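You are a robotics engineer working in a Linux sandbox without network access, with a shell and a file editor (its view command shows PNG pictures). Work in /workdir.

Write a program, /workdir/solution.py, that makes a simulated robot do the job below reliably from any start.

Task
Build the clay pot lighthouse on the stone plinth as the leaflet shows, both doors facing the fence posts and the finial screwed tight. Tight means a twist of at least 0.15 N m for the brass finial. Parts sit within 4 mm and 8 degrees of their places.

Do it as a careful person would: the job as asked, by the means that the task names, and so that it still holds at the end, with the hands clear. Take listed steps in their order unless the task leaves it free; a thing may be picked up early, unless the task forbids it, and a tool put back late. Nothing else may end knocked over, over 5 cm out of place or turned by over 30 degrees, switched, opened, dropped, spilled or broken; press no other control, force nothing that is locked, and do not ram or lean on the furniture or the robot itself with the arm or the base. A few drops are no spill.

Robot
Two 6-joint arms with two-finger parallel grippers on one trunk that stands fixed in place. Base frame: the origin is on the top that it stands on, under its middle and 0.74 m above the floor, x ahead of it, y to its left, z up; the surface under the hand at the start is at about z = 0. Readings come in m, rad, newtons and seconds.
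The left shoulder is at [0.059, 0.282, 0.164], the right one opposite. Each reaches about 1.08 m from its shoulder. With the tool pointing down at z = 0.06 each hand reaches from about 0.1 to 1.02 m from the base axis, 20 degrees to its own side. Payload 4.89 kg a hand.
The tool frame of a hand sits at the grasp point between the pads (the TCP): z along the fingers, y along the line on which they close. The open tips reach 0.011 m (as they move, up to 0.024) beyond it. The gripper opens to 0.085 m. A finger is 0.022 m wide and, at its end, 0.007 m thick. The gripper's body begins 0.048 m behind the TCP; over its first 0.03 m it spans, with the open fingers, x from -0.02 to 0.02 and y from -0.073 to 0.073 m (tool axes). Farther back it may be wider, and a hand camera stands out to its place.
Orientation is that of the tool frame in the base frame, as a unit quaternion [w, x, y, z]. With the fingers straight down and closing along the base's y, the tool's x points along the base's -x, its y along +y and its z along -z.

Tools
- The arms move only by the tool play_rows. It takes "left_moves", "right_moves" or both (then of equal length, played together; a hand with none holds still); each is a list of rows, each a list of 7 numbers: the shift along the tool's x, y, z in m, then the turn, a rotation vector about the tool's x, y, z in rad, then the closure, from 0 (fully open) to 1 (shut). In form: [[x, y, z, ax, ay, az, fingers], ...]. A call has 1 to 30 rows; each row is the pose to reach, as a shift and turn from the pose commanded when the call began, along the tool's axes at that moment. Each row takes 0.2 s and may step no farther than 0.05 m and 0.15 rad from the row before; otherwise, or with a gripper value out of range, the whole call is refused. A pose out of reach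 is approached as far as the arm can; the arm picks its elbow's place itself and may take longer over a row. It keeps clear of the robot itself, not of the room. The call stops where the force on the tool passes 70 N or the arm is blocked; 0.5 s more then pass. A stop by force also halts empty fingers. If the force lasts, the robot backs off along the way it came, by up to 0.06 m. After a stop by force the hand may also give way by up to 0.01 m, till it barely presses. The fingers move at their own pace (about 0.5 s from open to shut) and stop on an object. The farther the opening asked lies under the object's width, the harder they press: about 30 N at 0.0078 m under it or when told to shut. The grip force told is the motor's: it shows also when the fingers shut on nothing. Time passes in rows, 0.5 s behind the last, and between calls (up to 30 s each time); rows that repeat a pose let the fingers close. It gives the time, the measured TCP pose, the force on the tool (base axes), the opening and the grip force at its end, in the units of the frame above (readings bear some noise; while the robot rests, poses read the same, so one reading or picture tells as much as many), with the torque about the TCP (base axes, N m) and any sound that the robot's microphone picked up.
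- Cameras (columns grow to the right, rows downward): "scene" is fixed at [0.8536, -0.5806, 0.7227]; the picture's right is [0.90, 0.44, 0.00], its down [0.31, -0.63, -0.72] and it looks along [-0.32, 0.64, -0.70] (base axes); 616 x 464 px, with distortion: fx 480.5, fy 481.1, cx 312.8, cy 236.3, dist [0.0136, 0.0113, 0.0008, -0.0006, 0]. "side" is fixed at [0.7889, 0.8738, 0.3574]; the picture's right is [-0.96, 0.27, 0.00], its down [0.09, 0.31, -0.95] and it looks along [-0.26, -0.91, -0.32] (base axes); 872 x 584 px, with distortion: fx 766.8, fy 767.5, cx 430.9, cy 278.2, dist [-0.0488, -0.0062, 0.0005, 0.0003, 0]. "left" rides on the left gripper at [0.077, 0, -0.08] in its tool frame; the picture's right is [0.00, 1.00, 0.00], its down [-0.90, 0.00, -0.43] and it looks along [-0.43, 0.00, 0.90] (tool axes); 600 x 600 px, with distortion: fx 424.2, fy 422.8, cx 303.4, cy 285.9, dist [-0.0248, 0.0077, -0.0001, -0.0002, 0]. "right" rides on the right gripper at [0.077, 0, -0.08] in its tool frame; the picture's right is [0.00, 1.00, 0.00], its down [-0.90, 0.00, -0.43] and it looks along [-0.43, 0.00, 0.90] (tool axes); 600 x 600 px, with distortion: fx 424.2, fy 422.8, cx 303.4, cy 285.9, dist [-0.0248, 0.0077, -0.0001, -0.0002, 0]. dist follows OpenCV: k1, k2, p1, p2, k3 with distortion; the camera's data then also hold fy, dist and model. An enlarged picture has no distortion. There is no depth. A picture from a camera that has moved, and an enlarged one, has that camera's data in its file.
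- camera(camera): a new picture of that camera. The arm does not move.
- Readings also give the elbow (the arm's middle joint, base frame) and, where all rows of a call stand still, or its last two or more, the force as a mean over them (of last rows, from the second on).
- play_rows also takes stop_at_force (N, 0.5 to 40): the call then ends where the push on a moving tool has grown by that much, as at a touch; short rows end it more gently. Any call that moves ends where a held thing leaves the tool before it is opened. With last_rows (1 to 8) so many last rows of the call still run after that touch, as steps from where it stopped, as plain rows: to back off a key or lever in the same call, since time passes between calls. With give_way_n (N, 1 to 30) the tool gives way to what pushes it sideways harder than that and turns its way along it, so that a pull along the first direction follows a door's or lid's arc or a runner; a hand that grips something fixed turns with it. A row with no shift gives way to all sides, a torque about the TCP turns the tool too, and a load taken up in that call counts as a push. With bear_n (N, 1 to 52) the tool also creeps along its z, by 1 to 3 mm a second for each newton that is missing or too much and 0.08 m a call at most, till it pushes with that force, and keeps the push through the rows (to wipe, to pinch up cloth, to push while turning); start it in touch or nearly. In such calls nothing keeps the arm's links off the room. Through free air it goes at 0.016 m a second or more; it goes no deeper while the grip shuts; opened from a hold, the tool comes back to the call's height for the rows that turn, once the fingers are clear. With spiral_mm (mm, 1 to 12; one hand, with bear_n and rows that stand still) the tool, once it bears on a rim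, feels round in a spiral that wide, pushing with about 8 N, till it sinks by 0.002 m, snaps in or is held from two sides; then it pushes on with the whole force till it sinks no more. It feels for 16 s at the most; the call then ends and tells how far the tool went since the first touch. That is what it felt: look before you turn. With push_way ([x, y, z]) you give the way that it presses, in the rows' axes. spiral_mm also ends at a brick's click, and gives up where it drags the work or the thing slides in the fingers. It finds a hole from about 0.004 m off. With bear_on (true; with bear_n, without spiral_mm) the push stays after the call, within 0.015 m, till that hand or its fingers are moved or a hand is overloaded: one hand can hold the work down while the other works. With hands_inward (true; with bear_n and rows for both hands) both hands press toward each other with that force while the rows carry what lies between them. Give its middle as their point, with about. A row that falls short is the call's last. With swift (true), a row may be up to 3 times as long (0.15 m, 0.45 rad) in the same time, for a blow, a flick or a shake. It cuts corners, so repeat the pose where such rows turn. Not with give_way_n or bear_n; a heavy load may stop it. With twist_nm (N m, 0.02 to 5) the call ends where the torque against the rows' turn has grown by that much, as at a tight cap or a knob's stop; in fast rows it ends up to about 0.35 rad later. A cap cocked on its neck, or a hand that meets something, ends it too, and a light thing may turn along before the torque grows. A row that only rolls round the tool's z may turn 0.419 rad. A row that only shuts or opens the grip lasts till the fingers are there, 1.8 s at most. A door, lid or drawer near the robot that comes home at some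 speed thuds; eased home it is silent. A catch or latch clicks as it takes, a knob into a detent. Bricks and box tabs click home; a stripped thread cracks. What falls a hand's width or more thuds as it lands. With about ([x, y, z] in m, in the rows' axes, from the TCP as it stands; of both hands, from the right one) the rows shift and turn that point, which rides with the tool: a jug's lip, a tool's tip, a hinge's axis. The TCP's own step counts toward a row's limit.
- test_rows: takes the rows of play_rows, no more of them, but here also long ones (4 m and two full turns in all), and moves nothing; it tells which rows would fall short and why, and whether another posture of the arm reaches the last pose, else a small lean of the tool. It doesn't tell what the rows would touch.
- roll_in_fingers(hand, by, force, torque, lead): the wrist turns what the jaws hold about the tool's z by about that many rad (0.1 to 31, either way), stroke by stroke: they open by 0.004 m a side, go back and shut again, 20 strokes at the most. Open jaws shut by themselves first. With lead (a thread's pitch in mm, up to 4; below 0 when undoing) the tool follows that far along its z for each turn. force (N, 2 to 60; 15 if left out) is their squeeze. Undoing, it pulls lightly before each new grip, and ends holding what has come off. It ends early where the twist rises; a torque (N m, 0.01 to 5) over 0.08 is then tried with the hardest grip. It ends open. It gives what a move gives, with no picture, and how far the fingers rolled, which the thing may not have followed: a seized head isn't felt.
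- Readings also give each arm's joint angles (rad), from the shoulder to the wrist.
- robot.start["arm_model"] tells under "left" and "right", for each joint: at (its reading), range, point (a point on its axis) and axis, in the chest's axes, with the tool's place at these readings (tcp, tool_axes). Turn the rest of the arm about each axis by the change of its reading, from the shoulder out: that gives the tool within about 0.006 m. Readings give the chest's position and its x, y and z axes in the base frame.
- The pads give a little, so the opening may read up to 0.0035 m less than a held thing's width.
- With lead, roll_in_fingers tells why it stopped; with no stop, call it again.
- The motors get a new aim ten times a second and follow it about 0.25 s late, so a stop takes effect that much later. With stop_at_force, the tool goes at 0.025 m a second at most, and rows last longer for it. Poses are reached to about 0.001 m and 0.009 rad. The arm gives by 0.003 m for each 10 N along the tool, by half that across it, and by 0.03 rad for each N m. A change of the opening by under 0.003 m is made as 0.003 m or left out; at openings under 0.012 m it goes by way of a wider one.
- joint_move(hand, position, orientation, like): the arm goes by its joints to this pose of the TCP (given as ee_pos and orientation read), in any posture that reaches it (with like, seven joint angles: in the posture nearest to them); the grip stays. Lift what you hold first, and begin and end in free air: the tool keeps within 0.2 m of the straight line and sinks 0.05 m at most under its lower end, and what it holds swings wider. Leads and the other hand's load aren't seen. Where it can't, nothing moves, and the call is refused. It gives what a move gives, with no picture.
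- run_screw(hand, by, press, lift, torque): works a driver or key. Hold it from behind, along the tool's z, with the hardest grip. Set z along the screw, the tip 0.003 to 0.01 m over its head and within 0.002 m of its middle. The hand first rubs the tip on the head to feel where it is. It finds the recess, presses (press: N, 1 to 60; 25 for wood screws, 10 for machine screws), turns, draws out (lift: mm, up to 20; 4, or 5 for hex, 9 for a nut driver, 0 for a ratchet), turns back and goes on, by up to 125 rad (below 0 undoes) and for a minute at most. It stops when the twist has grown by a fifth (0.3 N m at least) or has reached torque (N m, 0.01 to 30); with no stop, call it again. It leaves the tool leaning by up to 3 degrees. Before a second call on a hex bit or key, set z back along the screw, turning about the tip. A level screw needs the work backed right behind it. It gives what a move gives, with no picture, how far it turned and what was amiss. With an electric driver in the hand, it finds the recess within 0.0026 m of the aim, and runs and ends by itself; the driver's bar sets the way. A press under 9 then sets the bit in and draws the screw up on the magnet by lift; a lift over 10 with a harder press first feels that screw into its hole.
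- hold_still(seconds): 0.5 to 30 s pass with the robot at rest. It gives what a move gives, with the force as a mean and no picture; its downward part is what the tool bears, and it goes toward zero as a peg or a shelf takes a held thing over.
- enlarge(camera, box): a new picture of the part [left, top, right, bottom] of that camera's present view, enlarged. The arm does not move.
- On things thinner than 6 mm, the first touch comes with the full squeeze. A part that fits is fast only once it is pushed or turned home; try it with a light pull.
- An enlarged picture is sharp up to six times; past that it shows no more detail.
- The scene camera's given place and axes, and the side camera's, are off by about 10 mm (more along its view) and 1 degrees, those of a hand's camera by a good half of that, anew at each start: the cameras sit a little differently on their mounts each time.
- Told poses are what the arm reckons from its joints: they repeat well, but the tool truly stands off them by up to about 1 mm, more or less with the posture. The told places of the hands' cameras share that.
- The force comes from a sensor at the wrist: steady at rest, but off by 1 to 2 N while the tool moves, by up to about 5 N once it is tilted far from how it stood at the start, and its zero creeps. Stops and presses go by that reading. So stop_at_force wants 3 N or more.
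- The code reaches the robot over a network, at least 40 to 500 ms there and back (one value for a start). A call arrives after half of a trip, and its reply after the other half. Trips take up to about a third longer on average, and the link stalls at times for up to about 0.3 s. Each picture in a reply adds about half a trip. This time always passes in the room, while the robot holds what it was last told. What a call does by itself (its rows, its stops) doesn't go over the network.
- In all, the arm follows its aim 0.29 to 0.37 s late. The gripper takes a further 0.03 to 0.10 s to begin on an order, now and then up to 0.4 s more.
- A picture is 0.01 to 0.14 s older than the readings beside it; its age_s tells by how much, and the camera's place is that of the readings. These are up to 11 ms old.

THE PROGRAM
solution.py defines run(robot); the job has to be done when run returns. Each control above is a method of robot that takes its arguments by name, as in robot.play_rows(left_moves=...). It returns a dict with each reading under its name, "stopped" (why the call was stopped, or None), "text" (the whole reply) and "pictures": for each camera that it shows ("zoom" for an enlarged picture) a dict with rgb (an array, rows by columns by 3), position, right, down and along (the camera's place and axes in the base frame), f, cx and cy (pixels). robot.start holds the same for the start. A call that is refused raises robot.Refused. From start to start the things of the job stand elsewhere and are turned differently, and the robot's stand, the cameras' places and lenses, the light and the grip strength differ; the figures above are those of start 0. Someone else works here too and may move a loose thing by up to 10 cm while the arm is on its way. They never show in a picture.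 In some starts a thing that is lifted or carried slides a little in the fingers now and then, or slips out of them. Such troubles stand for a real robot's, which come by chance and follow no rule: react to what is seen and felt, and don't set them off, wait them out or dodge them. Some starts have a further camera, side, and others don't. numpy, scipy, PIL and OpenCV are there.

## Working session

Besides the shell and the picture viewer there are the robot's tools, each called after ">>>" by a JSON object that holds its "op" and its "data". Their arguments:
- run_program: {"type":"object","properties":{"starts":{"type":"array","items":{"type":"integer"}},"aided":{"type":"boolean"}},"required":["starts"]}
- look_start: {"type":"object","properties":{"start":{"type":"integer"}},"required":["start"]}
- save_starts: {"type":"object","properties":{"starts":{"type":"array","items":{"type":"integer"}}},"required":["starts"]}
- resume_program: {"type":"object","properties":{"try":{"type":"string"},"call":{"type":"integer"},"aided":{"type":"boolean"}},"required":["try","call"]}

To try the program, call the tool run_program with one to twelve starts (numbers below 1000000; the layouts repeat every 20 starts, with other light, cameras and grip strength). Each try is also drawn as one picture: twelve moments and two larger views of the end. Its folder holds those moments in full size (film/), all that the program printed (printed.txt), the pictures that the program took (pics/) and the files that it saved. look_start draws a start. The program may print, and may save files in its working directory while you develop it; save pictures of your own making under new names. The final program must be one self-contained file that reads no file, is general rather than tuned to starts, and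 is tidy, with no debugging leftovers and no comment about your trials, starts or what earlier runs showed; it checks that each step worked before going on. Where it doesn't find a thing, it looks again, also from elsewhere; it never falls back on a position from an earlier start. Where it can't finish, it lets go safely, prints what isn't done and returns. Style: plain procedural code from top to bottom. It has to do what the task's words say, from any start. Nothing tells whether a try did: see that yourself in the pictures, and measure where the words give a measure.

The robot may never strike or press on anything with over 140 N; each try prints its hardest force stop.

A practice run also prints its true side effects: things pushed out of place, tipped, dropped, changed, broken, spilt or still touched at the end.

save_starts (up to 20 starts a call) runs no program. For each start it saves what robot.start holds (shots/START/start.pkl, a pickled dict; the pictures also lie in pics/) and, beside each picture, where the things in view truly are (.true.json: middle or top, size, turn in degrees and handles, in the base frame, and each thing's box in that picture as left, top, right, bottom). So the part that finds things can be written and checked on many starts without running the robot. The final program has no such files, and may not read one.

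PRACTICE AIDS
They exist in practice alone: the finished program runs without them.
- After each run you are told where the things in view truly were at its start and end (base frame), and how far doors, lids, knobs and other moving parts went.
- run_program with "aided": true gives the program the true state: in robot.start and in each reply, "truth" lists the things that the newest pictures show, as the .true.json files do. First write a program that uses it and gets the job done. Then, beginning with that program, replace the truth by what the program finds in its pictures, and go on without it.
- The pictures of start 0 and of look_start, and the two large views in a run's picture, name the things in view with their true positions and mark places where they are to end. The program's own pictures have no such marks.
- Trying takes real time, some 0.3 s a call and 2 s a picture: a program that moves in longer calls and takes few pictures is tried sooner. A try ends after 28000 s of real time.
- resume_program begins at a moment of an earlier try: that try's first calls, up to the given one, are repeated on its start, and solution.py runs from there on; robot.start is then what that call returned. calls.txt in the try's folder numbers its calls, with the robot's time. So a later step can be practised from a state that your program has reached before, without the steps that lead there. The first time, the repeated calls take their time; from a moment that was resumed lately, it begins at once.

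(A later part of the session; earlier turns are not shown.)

>>> {"op": "run_program", "data": {"starts": [20,21,33,34,35,36,37,38,59,48,44,47]}}

```text
start 20: the program ran to its end; ended at 943 s after 497 calls; force stops 0; side effects: none; picture: runs/019_start20/film.png
truly, at the start (base frame, m): stone plinth middle [0.466, 0.029, 0.112], turned 91.0 degrees; white tower pot middle [0.292, -0.249, 0.033], turned -128.0 degrees; cane spacer middle [0.568, -0.346, 0.018], turned -46.0 degrees; red tower pot middle [0.502, -0.145, 0.037], turned 91.0 degrees; cane spacer middle [0.367, -0.107, 0.027], turned -79.0 degrees; small tower pot middle [0.612, -0.227, 0.035], turned 69.0 degrees; gallery saucer middle [0.632, 0.082, 0.007], turned -144.0 degrees; lantern bead middle [0.472, 0.303, 0.022], turned 91.0 degrees; lantern roof middle [0.533, 0.423, 0.008], turned 57.0 degrees; cottage pot middle [0.495, -0.28, 0.03], turned 72.0 degrees; cottage roof middle [0.61, 0.421, 0.017], turned 177.0 degrees; fence post middle [0.382, 0.371, 0.031], turned 17.0 degrees; fence post middle [0.615, 0.167, 0.022], turned 57.0 degrees; fence post middle [0.673, 0.286, 0.022], turned -18.0 degrees; fence post middle [0.658, 0.187, 0.022], turned -132.0 degrees; brass finial middle [0.471, 0.363, 0.021], turned 91.0 degrees
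truly, at the end (base frame, m): stone plinth middle [0.465, 0.029, 0.112], turned 91.0 degrees; white tower pot middle [0.439, 0.069, 0.055], turned 91.0 degrees; cane spacer middle [0.44, 0.069, 0.106], turned -44.0 degrees; red tower pot middle [0.439, 0.069, 0.101], turned 66.0 degrees; cane spacer middle [0.44, 0.069, 0.147], turned -78.0 degrees; small tower pot middle [0.439, 0.07, 0.144], turned 69.0 degrees; gallery saucer middle [0.439, 0.07, 0.176], turned -143.0 degrees; lantern bead middle [0.439, 0.068, 0.187], turned 92.0 degrees; lantern roof middle [0.44, 0.069, 0.208], turned 58.0 degrees; cottage pot middle [0.437, -0.026, 0.043], turned 92.0 degrees; cottage roof middle [0.438, -0.026, 0.076], turned -92.0 degrees; fence post middle [0.521, -0.044, 0.032], turned 17.0 degrees; fence post middle [0.52, 0.006, 0.032], turned 44.0 degrees; fence post middle [0.518, 0.106, 0.032], turned -122.0 degrees; fence post middle [0.518, 0.055, 0.032], turned 154.0 degrees; brass finial middle [0.439, 0.069, 0.228], turned -172.0 degrees
Trouble: the red pot isn't where it was
The finial took a twist of 0.25 N m.
The lighthouse is built.

start 21: the program ran to its end; ended at 1001 s after 493 calls; force stops 0; side effects: none; picture: runs/019_start21/film.png
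truly, at the start (base frame, m): stone plinth middle [0.466, -0.014, 0.112], turned 82.0 degrees; white tower pot middle [0.425, -0.326, 0.042], turned 31.0 degrees; cane spacer middle [0.647, -0.182, 0.027], turned 7.0 degrees; red tower pot middle [0.643, -0.337, 0.034], turned -1.0 degrees; cane spacer middle [0.682, -0.04, 0.018], turned 97.0 degrees; small tower pot middle [0.644, -0.123, 0.03], turned 91.0 degrees; gallery saucer middle [0.465, 0.148, 0.016], turned 27.0 degrees; lantern bead middle [0.48, 0.255, 0.022], turned 90.0 degrees; lantern roof middle [0.664, 0.401, 0.008], turned -134.0 degrees; cottage pot middle [0.566, -0.211, 0.03], turned -142.0 degrees; cottage roof middle [0.65, 0.039, 0.012], turned -21.0 degrees; fence post middle [0.636, 0.114, 0.022], turned 36.0 degrees; fence post middle [0.514, 0.456, 0.022], turned -11.0 degrees; fence post middle [0.54, 0.276, 0.031], turned -134.0 degrees; fence post middle [0.579, 0.192, 0.031], turned -141.0 degrees; brass finial middle [0.48, 0.315, 0.021], turned 90.0 degrees
truly, at the end (base frame, m): stone plinth middle [0.466, -0.013, 0.112], turned 82.0 degrees; white tower pot middle [0.447, 0.029, 0.055], turned 81.0 degrees; cane spacer middle [0.447, 0.03, 0.106], turned 27.0 degrees; red tower pot middle [0.447, 0.03, 0.101], turned 24.0 degrees; cane spacer middle [0.447, 0.029, 0.147], turned 104.0 degrees; small tower pot middle [0.446, 0.03, 0.144], turned 110.0 degrees; gallery saucer middle [0.447, 0.029, 0.176], turned 34.0 degrees; lantern bead middle [0.447, 0.029, 0.187], turned 126.0 degrees; lantern roof middle [0.447, 0.029, 0.208], turned -128.0 degrees; cottage pot middle [0.431, -0.063, 0.043], turned 83.0 degrees; cottage roof middle [0.431, -0.064, 0.076], turned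 -44.0 degrees; fence post middle [0.516, -0.046, 0.032], turned 28.0 degrees; fence post middle [0.53, 0.053, 0.032], turned -29.0 degrees; fence post middle [0.523, 0.003, 0.032], turned -157.0 degrees; fence post middle [0.509, -0.095, 0.032], turned -149.0 degrees; brass finial middle [0.447, 0.03, 0.228], turned -160.0 degrees
The finial took a twist of 0.25 N m.
Trouble: the cottage pot slipped out of the fingers
The lighthouse is built.

start 33: the program ran to its end; ended at 814 s after 455 calls; force stops 0; side effects: none; picture: runs/019_start33/film.png
truly, at the start (base frame, m): stone plinth middle [0.444, 0.055, 0.112], turned 96.0 degrees; white tower pot middle [0.291, -0.268, 0.033], turned 81.0 degrees; cane spacer middle [0.625, -0.126, 0.027], turned -121.0 degrees; red tower pot middle [0.572, -0.392, 0.028], turned 76.0 degrees; cane spacer middle [0.676, -0.169, 0.018], turned -119.0 degrees; small tower pot middle [0.475, -0.389, 0.026], turned 128.0 degrees; gallery saucer middle [0.651, 0.192, 0.013], turned -49.0 degrees; lantern bead middle [0.484, 0.294, 0.022], turned 88.0 degrees; lantern roof middle [0.543, 0.329, 0.017], turned -28.0 degrees; cottage pot middle [0.501, -0.145, 0.03], turned 57.0 degrees; cottage roof middle [0.641, 0.018, 0.012], turned -155.0 degrees; fence post middle [0.676, 0.328, 0.022], turned 15.0 degrees; fence post middle [0.633, 0.466, 0.022], turned -77.0 degrees; fence post middle [0.407, 0.447, 0.022], turned -116.0 degrees; fence post middle [0.438, 0.249, 0.031], turned 107.0 degrees; brass finial middle [0.487, 0.354, 0.021], turned 88.0 degrees
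truly, at the end (base frame, m): stone plinth middle [0.444, 0.055, 0.112], turned 96.0 degrees; white tower pot middle [0.415, 0.092, 0.055], turned 96.0 degrees; cane spacer middle [0.415, 0.093, 0.147], turned -102.0 degrees; red tower pot middle [0.415, 0.092, 0.101], turned 81.0 degrees; cane spacer middle [0.415, 0.093, 0.106], turned -98.0 degrees; small tower pot middle [0.414, 0.092, 0.144], turned 117.0 degrees; gallery saucer middle [0.415, 0.092, 0.176], turned -56.0 degrees; lantern bead middle [0.415, 0.093, 0.187], turned 122.0 degrees; lantern roof middle [0.415, 0.093, 0.208], turned -40.0 degrees; cottage pot middle [0.421, -0.002, 0.043], turned 95.0 degrees; cottage roof middle [0.422, -0.002, 0.076], turned -149.0 degrees; fence post middle [0.5, 0.036, 0.032], turned 21.0 degrees; fence post middle [0.49, 0.136, 0.032], turned 124.0 degrees; fence post middle [0.495, 0.086, 0.032], turned -50.0 degrees; fence post middle [0.506, -0.013, 0.032], turned 98.0 degrees; brass finial middle [0.415, 0.092, 0.228], turned -159.0 degrees
The finial took a twist of 0.25 N m.
The lighthouse is built.

start 34: the program ran to its end; ended at 1109 s after 499 calls; force stops 0; side effects: none; picture: runs/019_start34/film.png
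truly, at the start (base frame, m): stone plinth middle [0.468, -0.012, 0.112], turned 76.0 degrees; white tower pot middle [0.416, -0.411, 0.033], turned -177.0 degrees; cane spacer middle [0.404, -0.326, 0.027], turned -81.0 degrees; red tower pot middle [0.485, -0.199, 0.037], turned 3.0 degrees; cane spacer middle [0.325, -0.282, 0.018], turned -18.0 degrees; small tower pot middle [0.653, -0.321, 0.031], turned -39.0 degrees; gallery saucer middle [0.619, 0.03, 0.007], turned 105.0 degrees; lantern bead middle [0.474, 0.26, 0.022], turned 93.0 degrees; lantern roof middle [0.553, 0.176, 0.017], turned 40.0 degrees; cottage pot middle [0.254, -0.269, 0.021], turned -77.0 degrees; cottage roof middle [0.318, 0.285, 0.012], turned -51.0 degrees; fence post middle [0.645, -0.067, 0.022], turned -60.0 degrees; fence post middle [0.673, 0.182, 0.022], turned -131.0 degrees; fence post middle [0.367, 0.19, 0.031], turned 118.0 degrees; fence post middle [0.457, 0.44, 0.022], turned 76.0 degrees; brass finial middle [0.471, 0.32, 0.021], turned 93.0 degrees
truly, at the end (base frame, m): stone plinth middle [0.467, -0.01, 0.112], turned 76.0 degrees; white tower pot middle [0.453, 0.034, 0.055], turned 75.0 degrees; cane spacer middle [0.453, 0.034, 0.106], turned -77.0 degrees; red tower pot middle [0.453, 0.034, 0.101], turned 45.0 degrees; cane spacer middle [0.453, 0.035, 0.147], turned -20.0 degrees; small tower pot middle [0.453, 0.035, 0.144], turned -10.0 degrees; gallery saucer middle [0.452, 0.033, 0.176], turned 103.0 degrees; lantern bead middle [0.453, 0.034, 0.187], turned 75.0 degrees; lantern roof middle [0.453, 0.035, 0.208], turned 37.0 degrees; cottage pot middle [0.426, -0.057, 0.043], turned 75.0 degrees; cottage roof middle [0.427, -0.057, 0.076],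 turned -79.0 degrees; fence post middle [0.501, -0.096, 0.032], turned -57.0 degrees; fence post middle [0.514, -0.047, 0.032], turned -129.0 degrees; fence post middle [0.526, 0.001, 0.032], turned 119.0 degrees; fence post middle [0.538, 0.049, 0.032], turned 77.0 degrees; brass finial middle [0.453, 0.034, 0.228], turned -166.0 degrees
The finial took a twist of 0.25 N m.
The lighthouse is built.

start 35: the program ran to its end; ended at 892 s after 492 calls; force stops 0; side effects: none; picture: runs/019_start35/film.png
truly, at the start (base frame, m): stone plinth middle [0.454, 0.097, 0.112], turned 89.0 degrees; white tower pot middle [0.4, -0.31, 0.033], turned 149.0 degrees; cane spacer middle [0.63, -0.015, 0.018], turned 80.0 degrees; red tower pot middle [0.432, -0.057, 0.037], turned -6.0 degrees; cane spacer middle [0.494, -0.191, 0.027], turned -180.0 degrees; small tower pot middle [0.622, -0.259, 0.031], turned 8.0 degrees; gallery saucer middle [0.699, 0.204, 0.007], turned 18.0 degrees; lantern bead middle [0.481, 0.359, 0.022], turned 93.0 degrees; lantern roof middle [0.56, 0.525, 0.008], turned -97.0 degrees; cottage pot middle [0.639, 0.073, 0.021], turned 12.0 degrees; cottage roof middle [0.477, 0.56, 0.012], turned -14.0 degrees; fence post middle [0.632, 0.277, 0.031], turned 93.0 degrees; fence post middle [0.517, 0.29, 0.031], turned 33.0 degrees; fence post middle [0.458, 0.307, 0.031], turned 154.0 degrees; fence post middle [0.676, 0.39, 0.022], turned 133.0 degrees; brass finial middle [0.478, 0.419, 0.021], turned 93.0 degrees
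truly, at the end (base frame, m): stone plinth middle [0.454, 0.098, 0.112], turned 90.0 degrees; white tower pot middle [0.428, 0.139, 0.055], turned 92.0 degrees; cane spacer middle [0.429, 0.137, 0.106], turned 98.0 degrees; red tower pot middle [0.428, 0.137, 0.101], turned -7.0 degrees; cane spacer middle [0.429, 0.138, 0.147], turned 179.0 degrees; small tower pot middle [0.429, 0.138, 0.144], turned 0.0 degrees; gallery saucer middle [0.429, 0.137, 0.176], turned 16.0 degrees; lantern bead middle [0.429, 0.137, 0.187], turned 77.0 degrees; lantern roof middle [0.429, 0.138, 0.208], turned -98.0 degrees; cottage pot middle [0.426, 0.042, 0.043], turned 89.0 degrees; cottage roof middle [0.425, 0.043, 0.076], turned -29.0 degrees; fence post middle [0.508, 0.122, 0.032], turned 33.0 degrees; fence post middle [0.508, 0.022, 0.032], turned 33.0 degrees; fence post middle [0.508, 0.073, 0.032], turned 154.0 degrees; fence post middle [0.509, 0.173, 0.032], turned -43.0 degrees; brass finial middle [0.429, 0.138, 0.228], turned 167.0 degrees
The finial took a twist of 0.25 N m.
The lighthouse is built.

start 36: the program ran to its end; ended at 1103 s after 505 calls; force stops 0; side effects: none; picture: runs/019_start36/film.png
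truly, at the start (base frame, m): stone plinth middle [0.473, 0.005, 0.112], turned 79.0 degrees; white tower pot middle [0.34, -0.326, 0.038], turned -78.0 degrees; cane spacer middle [0.668, -0.112, 0.018], turned -40.0 degrees; red tower pot middle [0.658, -0.316, 0.033], turned 37.0 degrees; cane spacer middle [0.515, -0.198, 0.027], turned 60.0 degrees; small tower pot middle [0.614, -0.205, 0.035], turned -84.0 degrees; gallery saucer middle [0.637, 0.139, 0.013], turned -61.0 degrees; lantern bead middle [0.494, 0.264, 0.022], turned 87.0 degrees; lantern roof middle [0.46, 0.433, 0.008], turned -76.0 degrees; cottage pot middle [0.494, -0.374, 0.027], turned -14.0 degrees; cottage roof middle [0.285, 0.3, 0.012], turned -150.0 degrees; fence post middle [0.649, -0.006, 0.022], turned 178.0 degrees; fence post middle [0.345, 0.283, 0.022], turned -93.0 degrees; fence post middle [0.554, 0.22, 0.031], turned -147.0 degrees; fence post middle [0.681, 0.316, 0.022], turned -13.0 degrees; brass finial middle [0.498, 0.324, 0.021], turned 87.0 degrees
truly, at the end (base frame, m): stone plinth middle [0.473, 0.006, 0.112], turned 80.0 degrees; white tower pot middle [0.455, 0.05, 0.055], turned 79.0 degrees; cane spacer middle [0.456, 0.049, 0.147], turned 54.0 degrees; red tower pot middle [0.456, 0.05, 0.101], turned 47.0 degrees; cane spacer middle [0.456, 0.05, 0.106], turned 95.0 degrees; small tower pot middle [0.456, 0.05, 0.144], turned -65.0 degrees; gallery saucer middle [0.456, 0.049, 0.176], turned -56.0 degrees; lantern bead middle [0.457, 0.05, 0.187], turned 76.0 degrees; lantern roof middle [0.456, 0.05, 0.208], turned -87.0 degrees; cottage pot middle [0.435, -0.043, 0.043], turned 78.0 degrees; cottage roof middle [0.436, -0.043, 0.076], turned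 -175.0 degrees; fence post middle [0.513, -0.078, 0.032], turned -177.0 degrees; fence post middle [0.54, 0.07, 0.032], turned -74.0 degrees; fence post middle [0.521, -0.028, 0.032], turned -142.0 degrees; fence post middle [0.531, 0.021, 0.032], turned -39.0 degrees; brass finial middle [0.456, 0.05, 0.228], turned 174.0 degrees
The finial took a twist of 0.25 N m.
The lighthouse is built.

start 37: the program ran to its end; ended at 866 s after 472 calls; force stops 0; side effects: none; picture: runs/019_start37/film.png
truly, at the start (base frame, m): stone plinth middle [0.474, 0.075, 0.112], turned 87.0 degrees; white tower pot middle [0.424, -0.333, 0.038], turned 26.0 degrees; cane spacer middle [0.56, -0.255, 0.027], turned -84.0 degrees; red tower pot middle [0.613, 0.043, 0.028], turned -82.0 degrees; cane spacer middle [0.436, -0.183, 0.027], turned -7.0 degrees; small tower pot middle [0.647, -0.21, 0.035], turned 59.0 degrees; gallery saucer middle [0.285, 0.366, 0.007], turned 61.0 degrees; lantern bead middle [0.48, 0.305, 0.022], turned 90.0 degrees; lantern roof middle [0.62, 0.291, 0.017], turned -89.0 degrees; cottage pot middle [0.417, -0.119, 0.03], turned 39.0 degrees; cottage roof middle [0.7, 0.217, 0.012], turned -21.0 degrees; fence post middle [0.655, 0.466, 0.022], turned 44.0 degrees; fence post middle [0.678, 0.369, 0.022], turned -57.0 degrees; fence post middle [0.68, 0.135, 0.022], turned -89.0 degrees; fence post middle [0.326, 0.304, 0.022], turned 68.0 degrees; brass finial middle [0.48, 0.365, 0.021], turned 90.0 degrees
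truly, at the end (base frame, m): stone plinth middle [0.473, 0.076, 0.112], turned 87.0 degrees; white tower pot middle [0.45, 0.117, 0.055], turned 86.0 degrees; cane spacer middle [0.451, 0.118, 0.106], turned -57.0 degrees; red tower pot middle [0.451, 0.118, 0.101], turned -70.0 degrees; cane spacer middle [0.452, 0.118, 0.147], turned 5.0 degrees; small tower pot middle [0.45, 0.119, 0.144], turned 71.0 degrees; gallery saucer middle [0.452, 0.117, 0.176], turned 57.0 degrees; lantern bead middle [0.451, 0.117, 0.187], turned 87.0 degrees; lantern roof middle [0.451, 0.117, 0.208], turned -93.0 degrees; cottage pot middle [0.442, 0.023, 0.043], turned 87.0 degrees; cottage roof middle [0.442, 0.023, 0.076], turned 6.0 degrees; fence post middle [0.523, -0.002, 0.032], turned 41.0 degrees; fence post middle [0.526, 0.048, 0.032], turned -104.0 degrees; fence post middle [0.528, 0.098, 0.032], turned -77.0 degrees; fence post middle [0.531, 0.148, 0.032], turned 80.0 degrees; brass finial middle [0.451, 0.117, 0.228], turned -176.0 degrees
The finial took a twist of 0.25 N m.
The lighthouse is built.

start 38: the program ran to its end; ended at 1268 s after 808 calls; force stops 0; side effects: none; picture: runs/019_start38/film.png
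truly, at the start (base frame, m): stone plinth middle [0.463, 0.104, 0.112], turned 93.0 degrees; white tower pot middle [0.367, -0.178, 0.042], turned 116.0 degrees; cane spacer middle [0.619, 0.081, 0.018], turned 115.0 degrees; red tower pot middle [0.548, -0.324, 0.028], turned -48.0 degrees; cane spacer middle [0.456, -0.101, 0.027], turned 9.0 degrees; small tower pot middle [0.531, -0.102, 0.035], turned 103.0 degrees; gallery saucer middle [0.67, 0.262, 0.012], turned -126.0 degrees; lantern bead middle [0.497, 0.353, 0.022], turned 90.0 degrees; lantern roof middle [0.234, 0.381, 0.008], turned 119.0 degrees; cottage pot middle [0.569, -0.196, 0.03], turned -130.0 degrees; cottage roof middle [0.533, 0.565, 0.012], turned 150.0 degrees; fence post middle [0.536, 0.285, 0.031], turned 114.0 degrees; fence post middle [0.559, 0.325, 0.031], turned 54.0 degrees; fence post middle [0.417, 0.414, 0.031], turned -111.0 degrees; fence post middle [0.604, -0.012, 0.022], turned -55.0 degrees; brass finial middle [0.498, 0.413, 0.021], turned 90.0 degrees
truly, at the end (base frame, m): stone plinth middle [0.463, 0.105, 0.112], turned 93.0 degrees; white tower pot middle [0.437, 0.142, 0.055], turned 93.0 degrees; cane spacer middle [0.437, 0.143, 0.106], turned 135.0 degrees; red tower pot middle [0.437, 0.143, 0.101], turned -45.0 degrees; cane spacer middle [0.437, 0.143, 0.147], turned 15.0 degrees; small tower pot middle [0.437, 0.143, 0.144], turned 107.0 degrees; gallery saucer middle [0.437, 0.143, 0.176], turned -124.0 degrees; lantern bead middle [0.437, 0.143, 0.187], turned 91.0 degrees; lantern roof middle [0.437, 0.143, 0.208], turned 122.0 degrees; cottage pot middle [0.438, 0.048, 0.043], turned 92.0 degrees; cottage roof middle [0.351, 0.542, 0.017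], turned -35.0 degrees; fence post middle [0.536, 0.285, 0.031], turned 114.0 degrees; fence post middle [0.559, 0.325, 0.031], turned 54.0 degrees; fence post middle [0.417, 0.414, 0.031], turned -111.0 degrees; fence post middle [0.604, -0.012, 0.022], turned -55.0 degrees; brass finial middle [0.436, 0.144, 0.228], turned 161.0 degrees
The finial took a twist of 0.25 N m.
Trouble: the cottage roof slipped out of the fingers
Trouble: no cottage roof was found
Trouble: no cottage roof was found
Trouble: no cottage roof was found
Trouble: no cottage roof was found
Trouble: no cottage roof was found
Trouble: no cottage roof was found
Trouble: no cottage roof was found
Stopped: the cottage roof couldn't be brought to its place
Not done: cottage roof, post, post, post, post

start 59: the program ran to its end; ended at 1115 s after 475 calls; force stops 0; side effects: none; picture: runs/019_start59/film.png
truly, at the start (base frame, m): stone plinth middle [0.457, 0.058, 0.112], turned 82.0 degrees; white tower pot middle [0.445, -0.121, 0.042], turned -38.0 degrees; cane spacer middle [0.535, -0.31, 0.018], turned 17.0 degrees; red tower pot middle [0.613, 0.016, 0.028], turned -49.0 degrees; cane spacer middle [0.67, -0.259, 0.018], turned 80.0 degrees; small tower pot middle [0.678, -0.176, 0.026], turned 99.0 degrees; gallery saucer middle [0.399, 0.334, 0.016], turned 11.0 degrees; lantern bead middle [0.499, 0.291, 0.022], turned 90.0 degrees; lantern roof middle [0.598, 0.309, 0.017], turned 38.0 degrees; cottage pot middle [0.385, -0.234, 0.03], turned -61.0 degrees; cottage roof middle [0.633, 0.173, 0.018], turned 22.0 degrees; fence post middle [0.268, 0.35, 0.022], turned 25.0 degrees; fence post middle [0.677, 0.237, 0.007], turned -90.0 degrees;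 fence post middle [0.567, 0.44, 0.022], turned -129.0 degrees; fence post middle [0.682, 0.32, 0.022], turned 133.0 degrees; brass finial middle [0.499, 0.351, 0.021], turned 90.0 degrees
truly, at the end (base frame, m): stone plinth middle [0.457, 0.059, 0.112], turned 83.0 degrees; white tower pot middle [0.437, 0.102, 0.055], turned 82.0 degrees; cane spacer middle [0.438, 0.102, 0.106], turned 23.0 degrees; red tower pot middle [0.438, 0.102, 0.101], turned -31.0 degrees; cane spacer middle [0.438, 0.102, 0.147], turned 98.0 degrees; small tower pot middle [0.437, 0.102, 0.144], turned 116.0 degrees; gallery saucer middle [0.438, 0.102, 0.176], turned 13.0 degrees; lantern bead middle [0.437, 0.103, 0.187], turned 90.0 degrees; lantern roof middle [0.437, 0.103, 0.208], turned 38.0 degrees; cottage pot middle [0.422, 0.008, 0.043], turned 82.0 degrees; cottage roof middle [0.422, 0.008, 0.076], turned 8.0 degrees; fence post middle [0.514, 0.077, 0.032], turned 18.0 degrees; fence post middle [0.684, 0.238, 0.007], turned -89.0 degrees; fence post middle [0.507, 0.027, 0.032], turned -121.0 degrees; fence post middle [0.5, -0.022, 0.032], turned 171.0 degrees; brass finial middle [0.437, 0.102, 0.228], turned -171.0 degrees
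The finial took a twist of 0.25 N m.
Trouble: the arm was stopped on its way
Trouble: the arm was stopped on its way
Trouble: the arm was stopped on its way
Trouble: the arm was stopped on its way
Trouble: the arm was stopped on its way
Trouble: the arm was stopped on its way
Trouble: the arm was stopped on its way
Trouble: the arm was stopped on its way
Stopped: the post couldn't be brought to its place
Not done: post

start 48: the program ran to its end; ended at 975 s after 507 calls; force stops 0; side effects: none; picture: runs/019_start48/film.png
truly, at the start (base frame, m): stone plinth middle [0.473, 0.061, 0.112], turned 75.0 degrees; white tower pot middle [0.338, -0.305, 0.038], turned 35.0 degrees; cane spacer middle [0.665, -0.011, 0.018], turned -103.0 degrees; red tower pot middle [0.655, 0.125, 0.028], turned -177.0 degrees; cane spacer middle [0.676, -0.053, 0.018], turned 137.0 degrees; small tower pot middle [0.534, -0.13, 0.035], turned -69.0 degrees; gallery saucer middle [0.406, 0.279, 0.016], turned 39.0 degrees; lantern bead middle [0.48, 0.305, 0.022], turned 90.0 degrees; lantern roof middle [0.466, 0.428, 0.008], turned -96.0 degrees; cottage pot middle [0.654, -0.215, 0.025], turned -42.0 degrees; cottage roof middle [0.558, 0.293, 0.021], turned -153.0 degrees; fence post middle [0.302, 0.413, 0.022], turned -125.0 degrees; fence post middle [0.591, 0.373, 0.031], turned 157.0 degrees; fence post middle [0.39, 0.425, 0.007], turned 174.0 degrees; fence post middle [0.294, 0.348, 0.022], turned -170.0 degrees; brass finial middle [0.48, 0.365, 0.021], turned 90.0 degrees
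truly, at the end (base frame, m): stone plinth middle [0.472, 0.062, 0.112], turned 75.0 degrees; white tower pot middle [0.458, 0.108, 0.055], turned 76.0 degrees; cane spacer middle [0.458, 0.107, 0.147], turned -103.0 degrees; red tower pot middle [0.459, 0.107, 0.101], turned -162.0 degrees; cane spacer middle [0.459, 0.107, 0.106], turned 167.0 degrees; small tower pot middle [0.458, 0.108, 0.144], turned -69.0 degrees; gallery saucer middle [0.459, 0.107, 0.176], turned 39.0 degrees; lantern bead middle [0.458, 0.107, 0.187], turned 59.0 degrees; lantern roof middle [0.458, 0.107, 0.208], turned -96.0 degrees; cottage pot middle [0.431, 0.016, 0.043], turned 74.0 degrees; cottage roof middle [0.432, 0.016, 0.076], turned -152.0 degrees; fence post middle [0.53, 0.073, 0.032], turned -50.0 degrees; fence post middle [0.506, -0.024, 0.032], turned 157.0 degrees; fence post middle [0.544, 0.121, 0.032], turned 65.0 degrees; fence post middle [0.518, 0.024, 0.032], turned -169.0 degrees; brass finial middle [0.458, 0.107, 0.228], turned -173.0 degrees
Trouble: the white pot isn't where it was
The finial took a twist of 0.25 N m.
The lighthouse is built.

start 44: the program ran to its end; ended at 1010 s after 515 calls; force stops 0; side effects: none; picture: runs/019_start44/film.png
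truly, at the start (base frame, m): stone plinth middle [0.47, -0.017, 0.112], turned 91.0 degrees; white tower pot middle [0.446, -0.426, 0.033], turned 178.0 degrees; cane spacer middle [0.382, -0.156, 0.027], turned 52.0 degrees; red tower pot middle [0.564, -0.327, 0.037], turned 44.0 degrees; cane spacer middle [0.396, -0.301, 0.027], turned -22.0 degrees; small tower pot middle [0.648, -0.135, 0.03], turned -33.0 degrees; gallery saucer middle [0.639, 0.426, 0.007], turned 56.0 degrees; lantern bead middle [0.48, 0.255, 0.022], turned 90.0 degrees; lantern roof middle [0.453, 0.178, 0.017], turned -61.0 degrees; cottage pot middle [0.663, -0.338, 0.021], turned 100.0 degrees; cottage roof middle [0.429, 0.454, 0.012], turned -69.0 degrees; fence post middle [0.37, 0.204, 0.031], turned 53.0 degrees; fence post middle [0.511, 0.39, 0.022], turned 174.0 degrees; fence post middle [0.661, 0.149, 0.007], turned 90.0 degrees; fence post middle [0.668, 0.259, 0.022], turned 139.0 degrees; brass finial middle [0.48, 0.315, 0.021], turned 90.0 degrees
truly, at the end (base frame, m): stone plinth middle [0.47, -0.017, 0.112], turned 91.0 degrees; white tower pot middle [0.445, 0.022, 0.055], turned 92.0 degrees; cane spacer middle [0.444, 0.023, 0.106], turned 39.0 degrees; red tower pot middle [0.444, 0.023, 0.101], turned 90.0 degrees; cane spacer middle [0.445, 0.023, 0.147], turned -17.0 degrees; small tower pot middle [0.445, 0.023, 0.144], turned -67.0 degrees; gallery saucer middle [0.444, 0.023, 0.177], turned 58.0 degrees; lantern bead middle [0.444, 0.024, 0.188], turned 91.0 degrees; lantern roof middle [0.417, 0.203, 0.017], turned -41.0 degrees; cottage pot middle [0.663, -0.338, 0.021], turned 100.0 degrees; cottage roof middle [0.429, 0.454, 0.012], turned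 -69.0 degrees; fence post middle [0.37, 0.204, 0.031], turned 53.0 degrees; fence post middle [0.511, 0.39, 0.022], turned 174.0 degrees; fence post middle [0.661, 0.149, 0.007], turned 90.0 degrees; fence post middle [0.668, 0.259, 0.022], turned 139.0 degrees; brass finial middle [0.48, 0.315, 0.021], turned 90.0 degrees
Trouble: the small pot slipped out of the fingers
Trouble: the small pot isn't where it was
Trouble: the lantern roof slipped out of the fingers
Trouble: the lantern roof slipped out of the fingers
Trouble: the lantern roof slipped out of the fingers
Trouble: the lantern roof isn't where it was
Trouble: the lantern roof isn't where it was
Trouble: the lantern roof slipped out of the fingers
Trouble: the lantern roof isn't where it was
Trouble: the lantern roof isn't where it was
Stopped: the lantern roof couldn't be brought to its place
Not done: lantern roof, finial, cottage pot, cottage roof, post, post, post, post

start 47: the program ran to its end; ended at 1117 s after 507 calls; force stops 0; side effects: none; picture: runs/019_start47/film.png
truly, at the start (base frame, m): stone plinth middle [0.462, 0.087, 0.112], turned 98.0 degrees; white tower pot middle [0.381, -0.208, 0.042], turned -73.0 degrees; cane spacer middle [0.449, -0.303, 0.018], turned 130.0 degrees; red tower pot middle [0.654, -0.092, 0.033], turned -86.0 degrees; cane spacer middle [0.602, -0.169, 0.027], turned 119.0 degrees; small tower pot middle [0.591, -0.273, 0.031], turned -38.0 degrees; gallery saucer middle [0.635, 0.038, 0.007], turned 35.0 degrees; lantern bead middle [0.48, 0.355, 0.022], turned 90.0 degrees; lantern roof middle [0.614, 0.366, 0.017], turned 82.0 degrees; cottage pot middle [0.387, -0.066, 0.03], turned 93.0 degrees; cottage roof middle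 [0.697, 0.294, 0.012], turned 121.0 degrees; fence post middle [0.349, 0.358, 0.022], turned -124.0 degrees; fence post middle [0.566, 0.499, 0.022], turned -6.0 degrees; fence post middle [0.589, 0.472, 0.007], turned 178.0 degrees; fence post middle [0.549, 0.574, 0.022], turned -31.0 degrees; brass finial middle [0.48, 0.415, 0.021], turned 90.0 degrees
truly, at the end (base frame, m): stone plinth middle [0.462, 0.087, 0.112], turned 98.0 degrees; white tower pot middle [0.43, 0.124, 0.055], turned 97.0 degrees; cane spacer middle [0.431, 0.124, 0.147], turned 140.0 degrees; red tower pot middle [0.431, 0.124, 0.101], turned -48.0 degrees; cane spacer middle [0.432, 0.123, 0.106], turned 112.0 degrees; small tower pot middle [0.43, 0.123, 0.144], turned -28.0 degrees; gallery saucer middle [0.432, 0.123, 0.176], turned 27.0 degrees; lantern bead middle [0.432, 0.124, 0.187], turned 97.0 degrees; lantern roof middle [0.432, 0.123, 0.208], turned 78.0 degrees; cottage pot middle [0.441, 0.029, 0.043], turned 96.0 degrees; cottage roof middle [0.441, 0.029, 0.076], turned 144.0 degrees; fence post middle [0.526, 0.021, 0.032], turned -131.0 degrees; fence post middle [0.519, 0.07, 0.032], turned 122.0 degrees; fence post middle [0.504, 0.169, 0.032], turned 19.0 degrees; fence post middle [0.511, 0.119, 0.032], turned -24.0 degrees; brass finial middle [0.431, 0.124, 0.228], turned 172.0 degrees
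Trouble: the lantern roof isn't where it was
The finial took a twist of 0.25 N m.
The lighthouse is built.
```

```bash
cd /workdir; grep -v -E "watch" runs/019_start44/trace.txt | sed -n '/plan small/,$p' | grep -v -E "seat |track|held loose" | cut -c1-170 | head -120
```

```text
 195  404.8 plan small pot cost 2.0 right tilt 60 roll 75 yaw 255 [ 645.3 -137.9    6.7] [444.3  22.8 118.2]
 198  414.8 confirm small pot [ 0.5 -0.7  0. ] lean 9.3 score 0.97
 200  416.9 confirm small pot [-0.   0.1 -0.2] lean 9.5 score 0.97
 202  420.0 confirm small pot [-0.1 -0.   0.1] lean 9.5 score 0.96
 204  423.4 gripped 46.8 48.3
 205  425.1 STOP stopped in row 4 (right hand): the held thing left the tool; the commanded pose is now the measured one
 206  426.9 TROUBLE the small pot slipped out of the fingers
 217  448.0 found small pot [ 646.9 -133.2   31.9] lean 9.5 score 0.99 False False
 224  462.8 confirm small pot [-0.  -0.2  0.2] lean 9.6 score 0.95
 224  462.8 plan small pot cost 2.0 right tilt 40 roll 75 yaw 225 [ 644.2 -136.6    6.9] [444.3  22.8 118.2]
 227  472.1 confirm small pot [-0.9 -1.2  0. ] lean 8.3 score 0.03
 227  472.1 TROUBLE the small pot isn't where it was
 235  488.9 found small pot [611.7 -60.1  25.8] lean 0.0 score 0.95 True False
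 236  488.9 plan small pot cost 2.3 left tilt 40 roll 60 yaw 0 [611.7 -60.1   0.3] [444.3  22.8 118.2]
 240  501.6 confirm small pot [0.2 0.  0.1] lean 0.0 score 0.97
 242  503.6 confirm small pot [-0.2 -0.1  0.4] lean 0.0 score 0.97
 244  506.6 confirm small pot [-0.   0.1  0.7] lean 0.0 score 0.99
 246  510.1 gripped 46.0 48.5
 250  516.4 held tight [ 0.4 -0.2 -0.3] [ 0.2 -0.5  0.2] 0.92 y -0.16
 254  524.6 thread [0. 0. 0.] [ 0.7  0.4 -4.8] [-1.   0.3  1.4]
 258  531.8 seated [0.6 0.2 2.5] [-0.4  0.5  1.7]
 259  533.6 seated [0.8 0.3 2.5] [-0.6  0.8  1.6]
 260  535.4 seated [0.9 0.5 2.5] [-0.8  0.9  1.7]
 265  540.0 placed small pot [1.1 0.5 0.9] lean 0.2 score 0.87
 266  540.0 plan saucer cost 2.3 left tilt 0 roll 15 yaw 0 [640.1 426.1   0. ] [443.9  23.  169.2]
 268  546.3 confirm saucer [-0.1 -0.1  0.1] lean 0.0 score 0.94
 270  548.5 confirm saucer [-0.3 -0.2  0.2] lean 0.0 score 0.94
 272  551.5 confirm saucer [-0.1  0.1  0.4] lean 0.1 score 0.94
 274  555.2 gripped 54.0 54.4
 278  562.4 held tight [ 0.1 -0.1  0. ] [-0.  -0.1 -0. ] 0.89 y -0.06
 282  568.8 thread [0. 0. 0.] [ 0.2 -0.  -4.8] [-0.5 -0.3  1. ]
 286  576.1 seated [0.1 0.3 0.9] [0.3 0.8 1.8]
 291  580.6 placed saucer [0.2 0.  0.9] lean 0.5 score 0.89
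 292  580.6 plan bead cost 3.7 left tilt 0 roll 270 yaw 0 [480.3 255.1   9.1] [444.1  22.8 173.9]
 295  589.0 confirm bead [-0.3 -0.3 -0. ] lean 0.0 score 0.94
 297  591.1 confirm bead [ 0.1 -0.3 -0.1] lean 0.0 score 0.91
 299  594.3 confirm bead [-0.1 -0.2 -0.1] lean 0.1 score 0.91
 301  597.6 gripped 28.0 27.8
 305  603.5 held tight [ 0.1 -0.   0.2] [-0.  -0.1 -0. ] 0.88 y -0.08
 309  609.9 thread [0. 0. 0.] [ 0.7 -0.3 -5.5] [ 0.1  0.9 -0.9]
 313  617.1 seated [0.4 0.1 0.3] [ 0.6 -0.2 -0.2]
 318  621.8 placed bead [0.2 0.3 0.2] lean 0.4 score 0.80
 319  621.8 plan lantern roof cost 2.0 left tilt 0 roll 15 yaw 0 [453.3 178.1   9.1] [443.7  22.7 199.9]
 322  630.1 confirm lantern roof [ 0.1 -0.  -0. ] lean 0.0 score 0.97
 324  632.2 confirm lantern roof [-0. -0. -0.] lean 0.0 score 0.98
 326  635.2 confirm lantern roof [-0.   0.1  0.2] lean 0.0 score 0.98
 328  638.3 gripped 40.4 42.0
 331  642.2 STOP stopped in row 5 (left hand): the held thing left the tool; the commanded pose is now the measured one
 332  644.0 TROUBLE the lantern roof slipped out of the fingers
 345  668.8 found lantern roof [416.1 276.1  17.2] lean 0.0 score 0.96 True False
 346  668.8 plan lantern roof cost 3.1 left tilt 0 roll 15 yaw 0 [416.1 276.1   9.2] [443.7  22.7 199.9]
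 349  676.9 confirm lantern roof [-0.3 -0.2 -0. ] lean 0.0 score 0.95
 351  678.9 confirm lantern roof [0.1 0.2 0. ] lean 0.0 score 0.97
 353  682.1 confirm lantern roof [ 0.  -0.1  0.2] lean 0.0 score 0.97
 355  685.5 gripped 40.8 42.0
 358  691.1 STOP stopped in row 14 (left hand): the held thing left the tool; the commanded pose is now the measured one
 359  692.9 TROUBLE the lantern roof slipped out of the fingers
 366  705.0 placed lantern roof [-0.1 -0.1  0.2] lean 0.2 score 0.27
 369  712.8 placed lantern roof [-0.5 -0.2  0. ] lean 0.2 score 0.29
 376  727.7 found lantern roof [414.9 207.4  29.8] lean 0.0 score 0.45 True False
 377  727.7 plan lantern roof cost 3.4 left tilt 20 roll 0 yaw 0 [414.9 207.4  21.8] [443.8  23.  199.9]
 380  735.9 confirm lantern roof [-0.2  0.9 -0.1] lean 0.0 score 0.90
 382  738.0 confirm lantern roof [-0.1  0.2 -0.4] lean 0.0 score 0.82
 384  741.1 confirm lantern roof [-0.1 -0.  -1. ] lean 0.0 score 0.80
 386  744.5 gripped 40.8 42.0
 387  745.7 STOP stopped in row 3 (left hand): the held thing left the tool; the commanded pose is now the measured one
 388  747.5 TROUBLE the lantern roof slipped out of the fingers
 401  772.3 found lantern roof [413.1 202.7  29.9] lean 0.0 score 0.45 True False
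 402  772.3 plan lantern roof cost 3.6 left tilt -20 roll 210 yaw 0 [413.1 202.7  21.9] [443.8  23.  199.9]
 406  786.8 confirm lantern roof [ 2.8  1.3 -0.1] lean 0.0 score 0.52
 408  789.1 confirm lantern roof [ 0.5  0.5 -0.2] lean 0.0 score 0.44
 408  789.1 TROUBLE the lantern roof isn't where it was
 420  811.0 found lantern roof [413.3 203.   29.9] lean 0.0 score 0.46 True False
 421  811.0 plan lantern roof cost 4.0 left tilt 0 roll 0 yaw 0 [413.3 203.   21.9] [443.8  23.  199.9]
 424  819.9 confirm lantern roof [-0.7  0.  -0.1] lean 0.0 score 0.63
 426  821.9 confirm lantern roof [-0.1  0.  -0.4] lean 0.0 score 0.61
 428  825.1 confirm lantern roof [-0.7  0.  -0.4] lean 0.0 score 0.42
 428  825.1 TROUBLE the lantern roof isn't where it was
 440  849.3 found lantern roof [413.2 202.7  29.9] lean 0.0 score 0.47 True False
 441  849.3 plan lantern roof cost 4.2 right tilt 20 roll 0 yaw 0 [413.2 202.7  21.9] [443.8  23.  199.9]
 446  865.0 confirm lantern roof [ 0.5  0.7 -0.1] lean 0.0 score 0.83
 448  867.1 confirm lantern roof [-0.2 -0.1 -0.4] lean 0.0 score 0.81
 450  870.3 confirm lantern roof [-0.   0.1 -0.9] lean 0.0 score 0.81
 452  873.7 gripped 40.8 42.0
 453  875.3 STOP stopped in row 4 (right hand): the held thing left the tool; the commanded pose is now the measured one
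 454  877.3 TROUBLE the lantern roof slipped out of the fingers
 467  904.3 found lantern roof [416.4 203.2  29.9] lean 0.0 score 0.41 True False
 468  904.3 plan lantern roof cost 4.2 right tilt 0 roll 0 yaw 0 [416.4 203.2  21.9] [443.8  23.  199.9]
 473  920.0 confirm lantern roof [-0.8  0.1 -0.1] lean 0.0 score 0.69
 475  922.2 confirm lantern roof [-0.3  0.1 -0.4] lean 0.0 score 0.62
 477  925.4 confirm lantern roof [-0.2  0.2 -0.4] lean 0.1 score 0.44
 477  925.4 TROUBLE the lantern roof isn't where it was
 481  930.5 WATCH [-219.  126.    0.] -1.95 0.34
 491  954.9 found lantern roof [416.4 202.7  29.9] lean 0.0 score 0.41 True False
 492  954.9 plan lantern roof cost 4.3 right tilt -20 roll 180 yaw -30 [416.4 202.7  21.9] [443.8  23.  199.9]
 497  970.9 confirm lantern roof [ 2.3  0.6 -0.1] lean 0.0 score 0.57
 499  973.0 confirm lantern roof [ 0.7 -0.3 -0.5] lean 0.0 score 0.48
 499  973.0 TROUBLE the lantern roof isn't where it was
 513 1001.8 found lantern roof [416.6 203.5  29.8] lean 0.0 score 0.43 True False
```

```bash
cd /workdir && grep -v -E "watch" runs/019_start38/trace.txt | sed -n '/plan cottage roof/,$p' | cut -c1-200 | head -20; grep -v -E "watch" runs/019_start59/trace.txt | sed -n '/ends/,$p' | cut -c1-250 | head -20; tail -22 runs/019_start59/moves.txt | cut -c1-250;  grep -B8 -A6 "TROUBLE" runs/019_start21/trace.txt | cut -c1-200
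```

```text
 326  623.8 plan cottage roof cost 5.7 left tilt 35 roll 270 yaw 75 [533.4 565.    0.1] [437.4  48.5  64. ]
 329  634.5 confirm cottage roof [-0.8 -0.5  0.1] lean 0.0 score 1.00
 331  636.1 confirm cottage roof [-0.   0.1  0.6] lean 0.0 score 1.00
 333  638.6 confirm cottage roof [-0.1 -0.   0.8] lean 0.0 score 1.00
 335  641.5 gripped 47.9 47.6
 338  646.6 STOP stopped in row 14 (left hand): the held thing left the tool; the commanded pose is now the measured one
 339  648.2 TROUBLE the cottage roof slipped out of the fingers
 400  726.9 TROUBLE no cottage roof was found
 458  804.8 TROUBLE no cottage roof was found
 517  882.2 TROUBLE no cottage roof was found
 575  957.6 TROUBLE no cottage roof was found
 634 1034.4 TROUBLE no cottage roof was found
 692 1111.3 TROUBLE no cottage roof was found
 750 1187.8 TROUBLE no cottage roof was found
 451 1030.3 ends -0.19
 451 1030.3 plan post cost 24.8 left tilt -50 roll 180 yaw 90 [654.2 237.    7.3] [520.8 126.4  10. ]
 452 1041.3 STOP stopped in row 12 (left hand): the arm was blocked (upper arm on something outside); the commanded pose is now the measured one
 452 1041.3 TROUBLE the arm was stopped on its way
 454 1041.3 plan post cost 25.8 left tilt -50 roll 180 yaw 90 [654.2 237.    7.3] [520.8 126.4  10. ]
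 455 1050.9 STOP stopped in row 4 (left hand): the arm was blocked (upper arm on something outside); the commanded pose is now the measured one
 455 1050.9 TROUBLE the arm was stopped on its way
 457 1050.9 plan post cost 26.8 left tilt -50 roll 180 yaw 90 [654.2 237.    7.3] [520.8 126.4  10. ]
 458 1060.6 STOP stopped in row 4 (left hand): the arm was blocked (upper arm on something outside); the commanded pose is now the measured one
 458 1060.6 TROUBLE the arm was stopped on its way
 460 1060.6 plan post cost 27.8 left tilt -50 roll 180 yaw 90 [654.2 237.    7.3] [520.8 126.4  10. ]
 461 1070.2 STOP stopped in row 3 (left hand): the arm was blocked (upper arm on something outside); the commanded pose is now the measured one
 461 1070.2 TROUBLE the arm was stopped on its way
 463 1070.2 plan post cost 28.8 left tilt -50 roll 180 yaw 90 [654.2 237.    7.3] [520.8 126.4  10. ]
 464 1079.7 STOP stopped in row 3 (left hand): the arm was blocked (upper arm on something outside); the commanded pose is now the measured one
 464 1079.7 TROUBLE the arm was stopped on its way
 466 1079.7 plan post cost 29.8 left tilt -50 roll 180 yaw 90 [654.2 237.    7.3] [520.8 126.4  10. ]
 467 1089.6 STOP stopped in row 2 (left hand): the arm was blocked (upper arm on something outside); the commanded pose is now the measured one
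 467 1089.6 TROUBLE the arm was stopped on its way
 469 1089.6 plan post cost 30.8 left tilt -50 roll 180 yaw 90 [654.2 237.    7.3] [520.8 126.4  10. ]
431 994.7 play_rows left 20 [523.9  79.1 140.9] F [-0.9, -0.3, -0.7] T [0.01, -0.08, -0.03] w 0.0137 19.1 [0.284, 0.579, 0.0, 1.335, 1.267, 1.307, 0.33] None
432 996.2 play_rows left 2 [523.8  78.7 103. ] F [-1.5, -0.1, -0.6] T [-0.01, -0.16, -0.01] w 0.0137 20.1 [0.284, 0.613, 0.0, 1.382, 1.349, 1.307, 0.332] None
435 998.5 play_rows left 1 [524.1  79.1 102. ] F [-1.5, 0.1, -0.5] T [-0.03, -0.15, 0.0] w 0.0137 19.9 [0.286, 0.616, 0.0, 1.381, 1.347, 1.312, 0.325] None
436 1000.7 play_rows left 6 [524.3  79.3  75.9] F [-1.4, -0.2, -0.6] T [0.0, -0.13, -0.01] w 0.0137 19.2 [0.286, 0.644, 0.0, 1.407, 1.403, 1.312, 0.325] None
437 1003.7 play_rows left 10 [523.8  79.4  66.8] F [-1.3, -0.1, -0.7] T [0.01, -0.12, -0.02] w 0.0137 20.2 [0.286, 0.654, 0.0, 1.415, 1.422, 1.312, 0.325] None
439 1007.6 play_rows left 14 [524.1  79.3  60.5] F [-1.7, -0.1, 0.0] T [0.01, -0.06, -0.01] w 0.0137 20.5 [0.286, 0.661, 0.0, 1.421, 1.433, 1.312, 0.325] stopped in row 13 (left hand): the force on the tool changed by as much as was asked; the comman
440 1009.0 play_rows left 1 [524.1  79.2  60.4] F [-1.2, 0.0, -0.8] T [-0.01, -0.1, -0.01] w 0.0279 0.0 [0.286, 0.661, 0.0, 1.421, 1.433, 1.312, 0.325] None
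441 1010.8 play_rows left 4 [549.1  83.1  91.2] F [-1.7, -0.1, -1.2] T [0.0, -0.11, -0.02] w 0.0279 0.1 [0.271, 0.674, 0.0, 1.311, 1.333, 1.321, 0.312] None
442 1012.6 play_rows left 4 [562.2  83.5 156.5] F [-1.3, -0.1, -1.1] T [0.0, -0.07, -0.03] w 0.0851 0.1 [0.265, 0.649, 0.0, 1.178, 1.175, 1.325, 0.307] None
446 1019.4 play_rows left 20 [673.2 230.  309.3] F [0.2, 0.4, -1.3] T [-0.06, 0.0, -0.02] w 0.0851 0.1 [0.087, 0.333, 0.0, 1.271, 1.588, 1.562, 1.632] None
447 1022.0 play_rows left 8 [674.5 233.4  99.3] F [-0.1, 0.4, -0.4] T [-0.06, -0.05, -0.01] w 0.0851 0.0 [0.086, 0.469, 0.0, 1.642, 2.112, 1.574, 1.656] None
449 1027.7 play_rows left 20 [674.4 239.9  99. ] F [0.3, 0.2, -0.7] T [-0.03, 0.02, -0.02] w 0.0851 0.0 [0.073, 0.466, 0.0, 1.649, 2.115, 1.569, -0.682] None
450 1030.3 play_rows left 8 [675.1 242.3  99.6] F [0.3, 0.5, -1.1] T [-0.07, 0.01, -0.01] w 0.0851 0.0 [0.07, 0.464, 0.0, 1.651, 2.117, 1.571, -1.499] None
452 1041.3 play_rows left 20 [735.4 236.8 131.8] F [-0.9, 0.7, -0.7] T [-0.09, -0.12, 0.03] w 0.0851 0.2 [0.068, 0.757, 0.0, 1.018, 1.422, 1.559, -0.7] stopped in row 12 (left hand): the arm was blocked (upper arm on something outside); the commanded
455 1050.9 play_rows left 8 [739.5 235.5 134. ] F [-0.5, -0.2, -0.8] T [0.02, -0.08, -0.05] w 0.0851 0.1 [0.07, 0.812, 0.0, 0.915, 1.316, 1.559, -0.545] stopped in row 4 (left hand): the arm was blocked (upper arm on something outside); the commanded
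458 1060.6 play_rows left 7 [741.7 234.1 135.8] F [-0.8, 0.4, -0.7] T [-0.04, -0.1, -0.01] w 0.0851 0.1 [0.07, 0.864, 0.0, 0.819, 1.216, 1.555, -0.41] stopped in row 4 (left hand): the arm was blocked (upper arm on something outside); the commanded p
461 1070.2 play_rows left 6 [741.9 233.7 137.2] F [-1.2, 0.6, -1.0] T [-0.07, -0.15, 0.03] w 0.0851 0.0 [0.07, 0.904, 0.0, 0.744, 1.136, 1.552, -0.314] stopped in row 3 (left hand): the arm was blocked (upper arm on something outside); the commanded 
464 1079.7 play_rows left 5 [742.1 233.5 139.9] F [-1.1, -0.5, -0.7] T [0.05, -0.12, -0.06] w 0.0851 0.1 [0.07, 0.92, 0.0, 0.709, 1.1, 1.552, -0.269] stopped in row 3 (left hand): the arm was blocked (upper arm on something outside); the commanded po
467 1089.6 play_rows left 5 [741.5 232.3 146.7] F [-1.2, 0.0, -0.9] T [0.0, -0.12, -0.01] w 0.0851 0.1 [0.07, 0.92, 0.0, 0.693, 1.08, 1.548, -0.25] stopped in row 2 (left hand): the arm was blocked (upper arm on something outside); the commanded pose
470 1099.5 play_rows left 4 [740.9 231.8 149.4] F [-1.7, -0.3, -1.0] T [0.02, -0.19, -0.04] w 0.0851 0.0 [0.072, 0.916, 0.002, 0.689, 1.075, 1.55, -0.239] stopped in row 2 (left hand): the arm was blocked (upper arm on something outside); the command
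473 1109.7 play_rows left 4 [740.8 231.4 152. ] F [-1.6, 0.0, -0.9] T [-0.01, -0.17, -0.01] w 0.0851 0.1 [0.072, 0.92, 0.002, 0.679, 1.065, 1.55, -0.227] stopped in row 2 (left hand): the arm was blocked (upper arm on something outside); the commande
475 1115.0 play_rows left 19 [269.4 290.2 559.1] F [-0.1, 0.0, -0.7] T [0.0, -0.03, -0.01] w 0.0851 0.0 [-0.017, -0.461, 0.0, 1.318, 0.857, 1.573, -1.018] None
 310  679.7 watch [-0.1  0.   0. ] -0.11 0.99
 310  679.7 plan cottage pot cost 2.4 right tilt 0 roll 135 yaw 0 [ 566.  -211.1    9.2] [430.1 -64.3  22. ]
 314  692.3 confirm cottage pot [-0.2  0.1  0. ] lean 0.0 score 0.91
 316  694.4 confirm cottage pot [0.2 0.1 0.1] lean 0.1 score 0.89
 318  697.4 confirm cottage pot [0.1 0.1 0.2] lean 0.2 score 0.88
 319  699.0 door 2.0 True
 320  701.0 gripped 40.6 43.0
 321  702.5 STOP stopped in row 4 (right hand): the held thing left the tool; the commanded pose is now the measured one
 322  704.3 TROUBLE the cottage pot slipped out of the fingers
 326  709.0 watch [0.  0.1 0. ] -0.14 0.97
 333  724.4 found cottage pot [ 566.1 -211.7   30.2] lean 0.0 score 0.93 True True
 334  724.4 watch [-0.1  0.   0. ] -0.15 0.96
 334  724.4 plan cottage pot cost 2.2 right tilt 40 roll 270 yaw 0 [ 566.1 -211.7    9.2] [430.1 -64.3  22. ]
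 336  731.0 confirm cottage pot [-0.2  0.5  0. ] lean 0.0 score 0.93
 338  733.1 confirm cottage pot [0.3 0.1 0.4] lean 0.1 score 0.91
```

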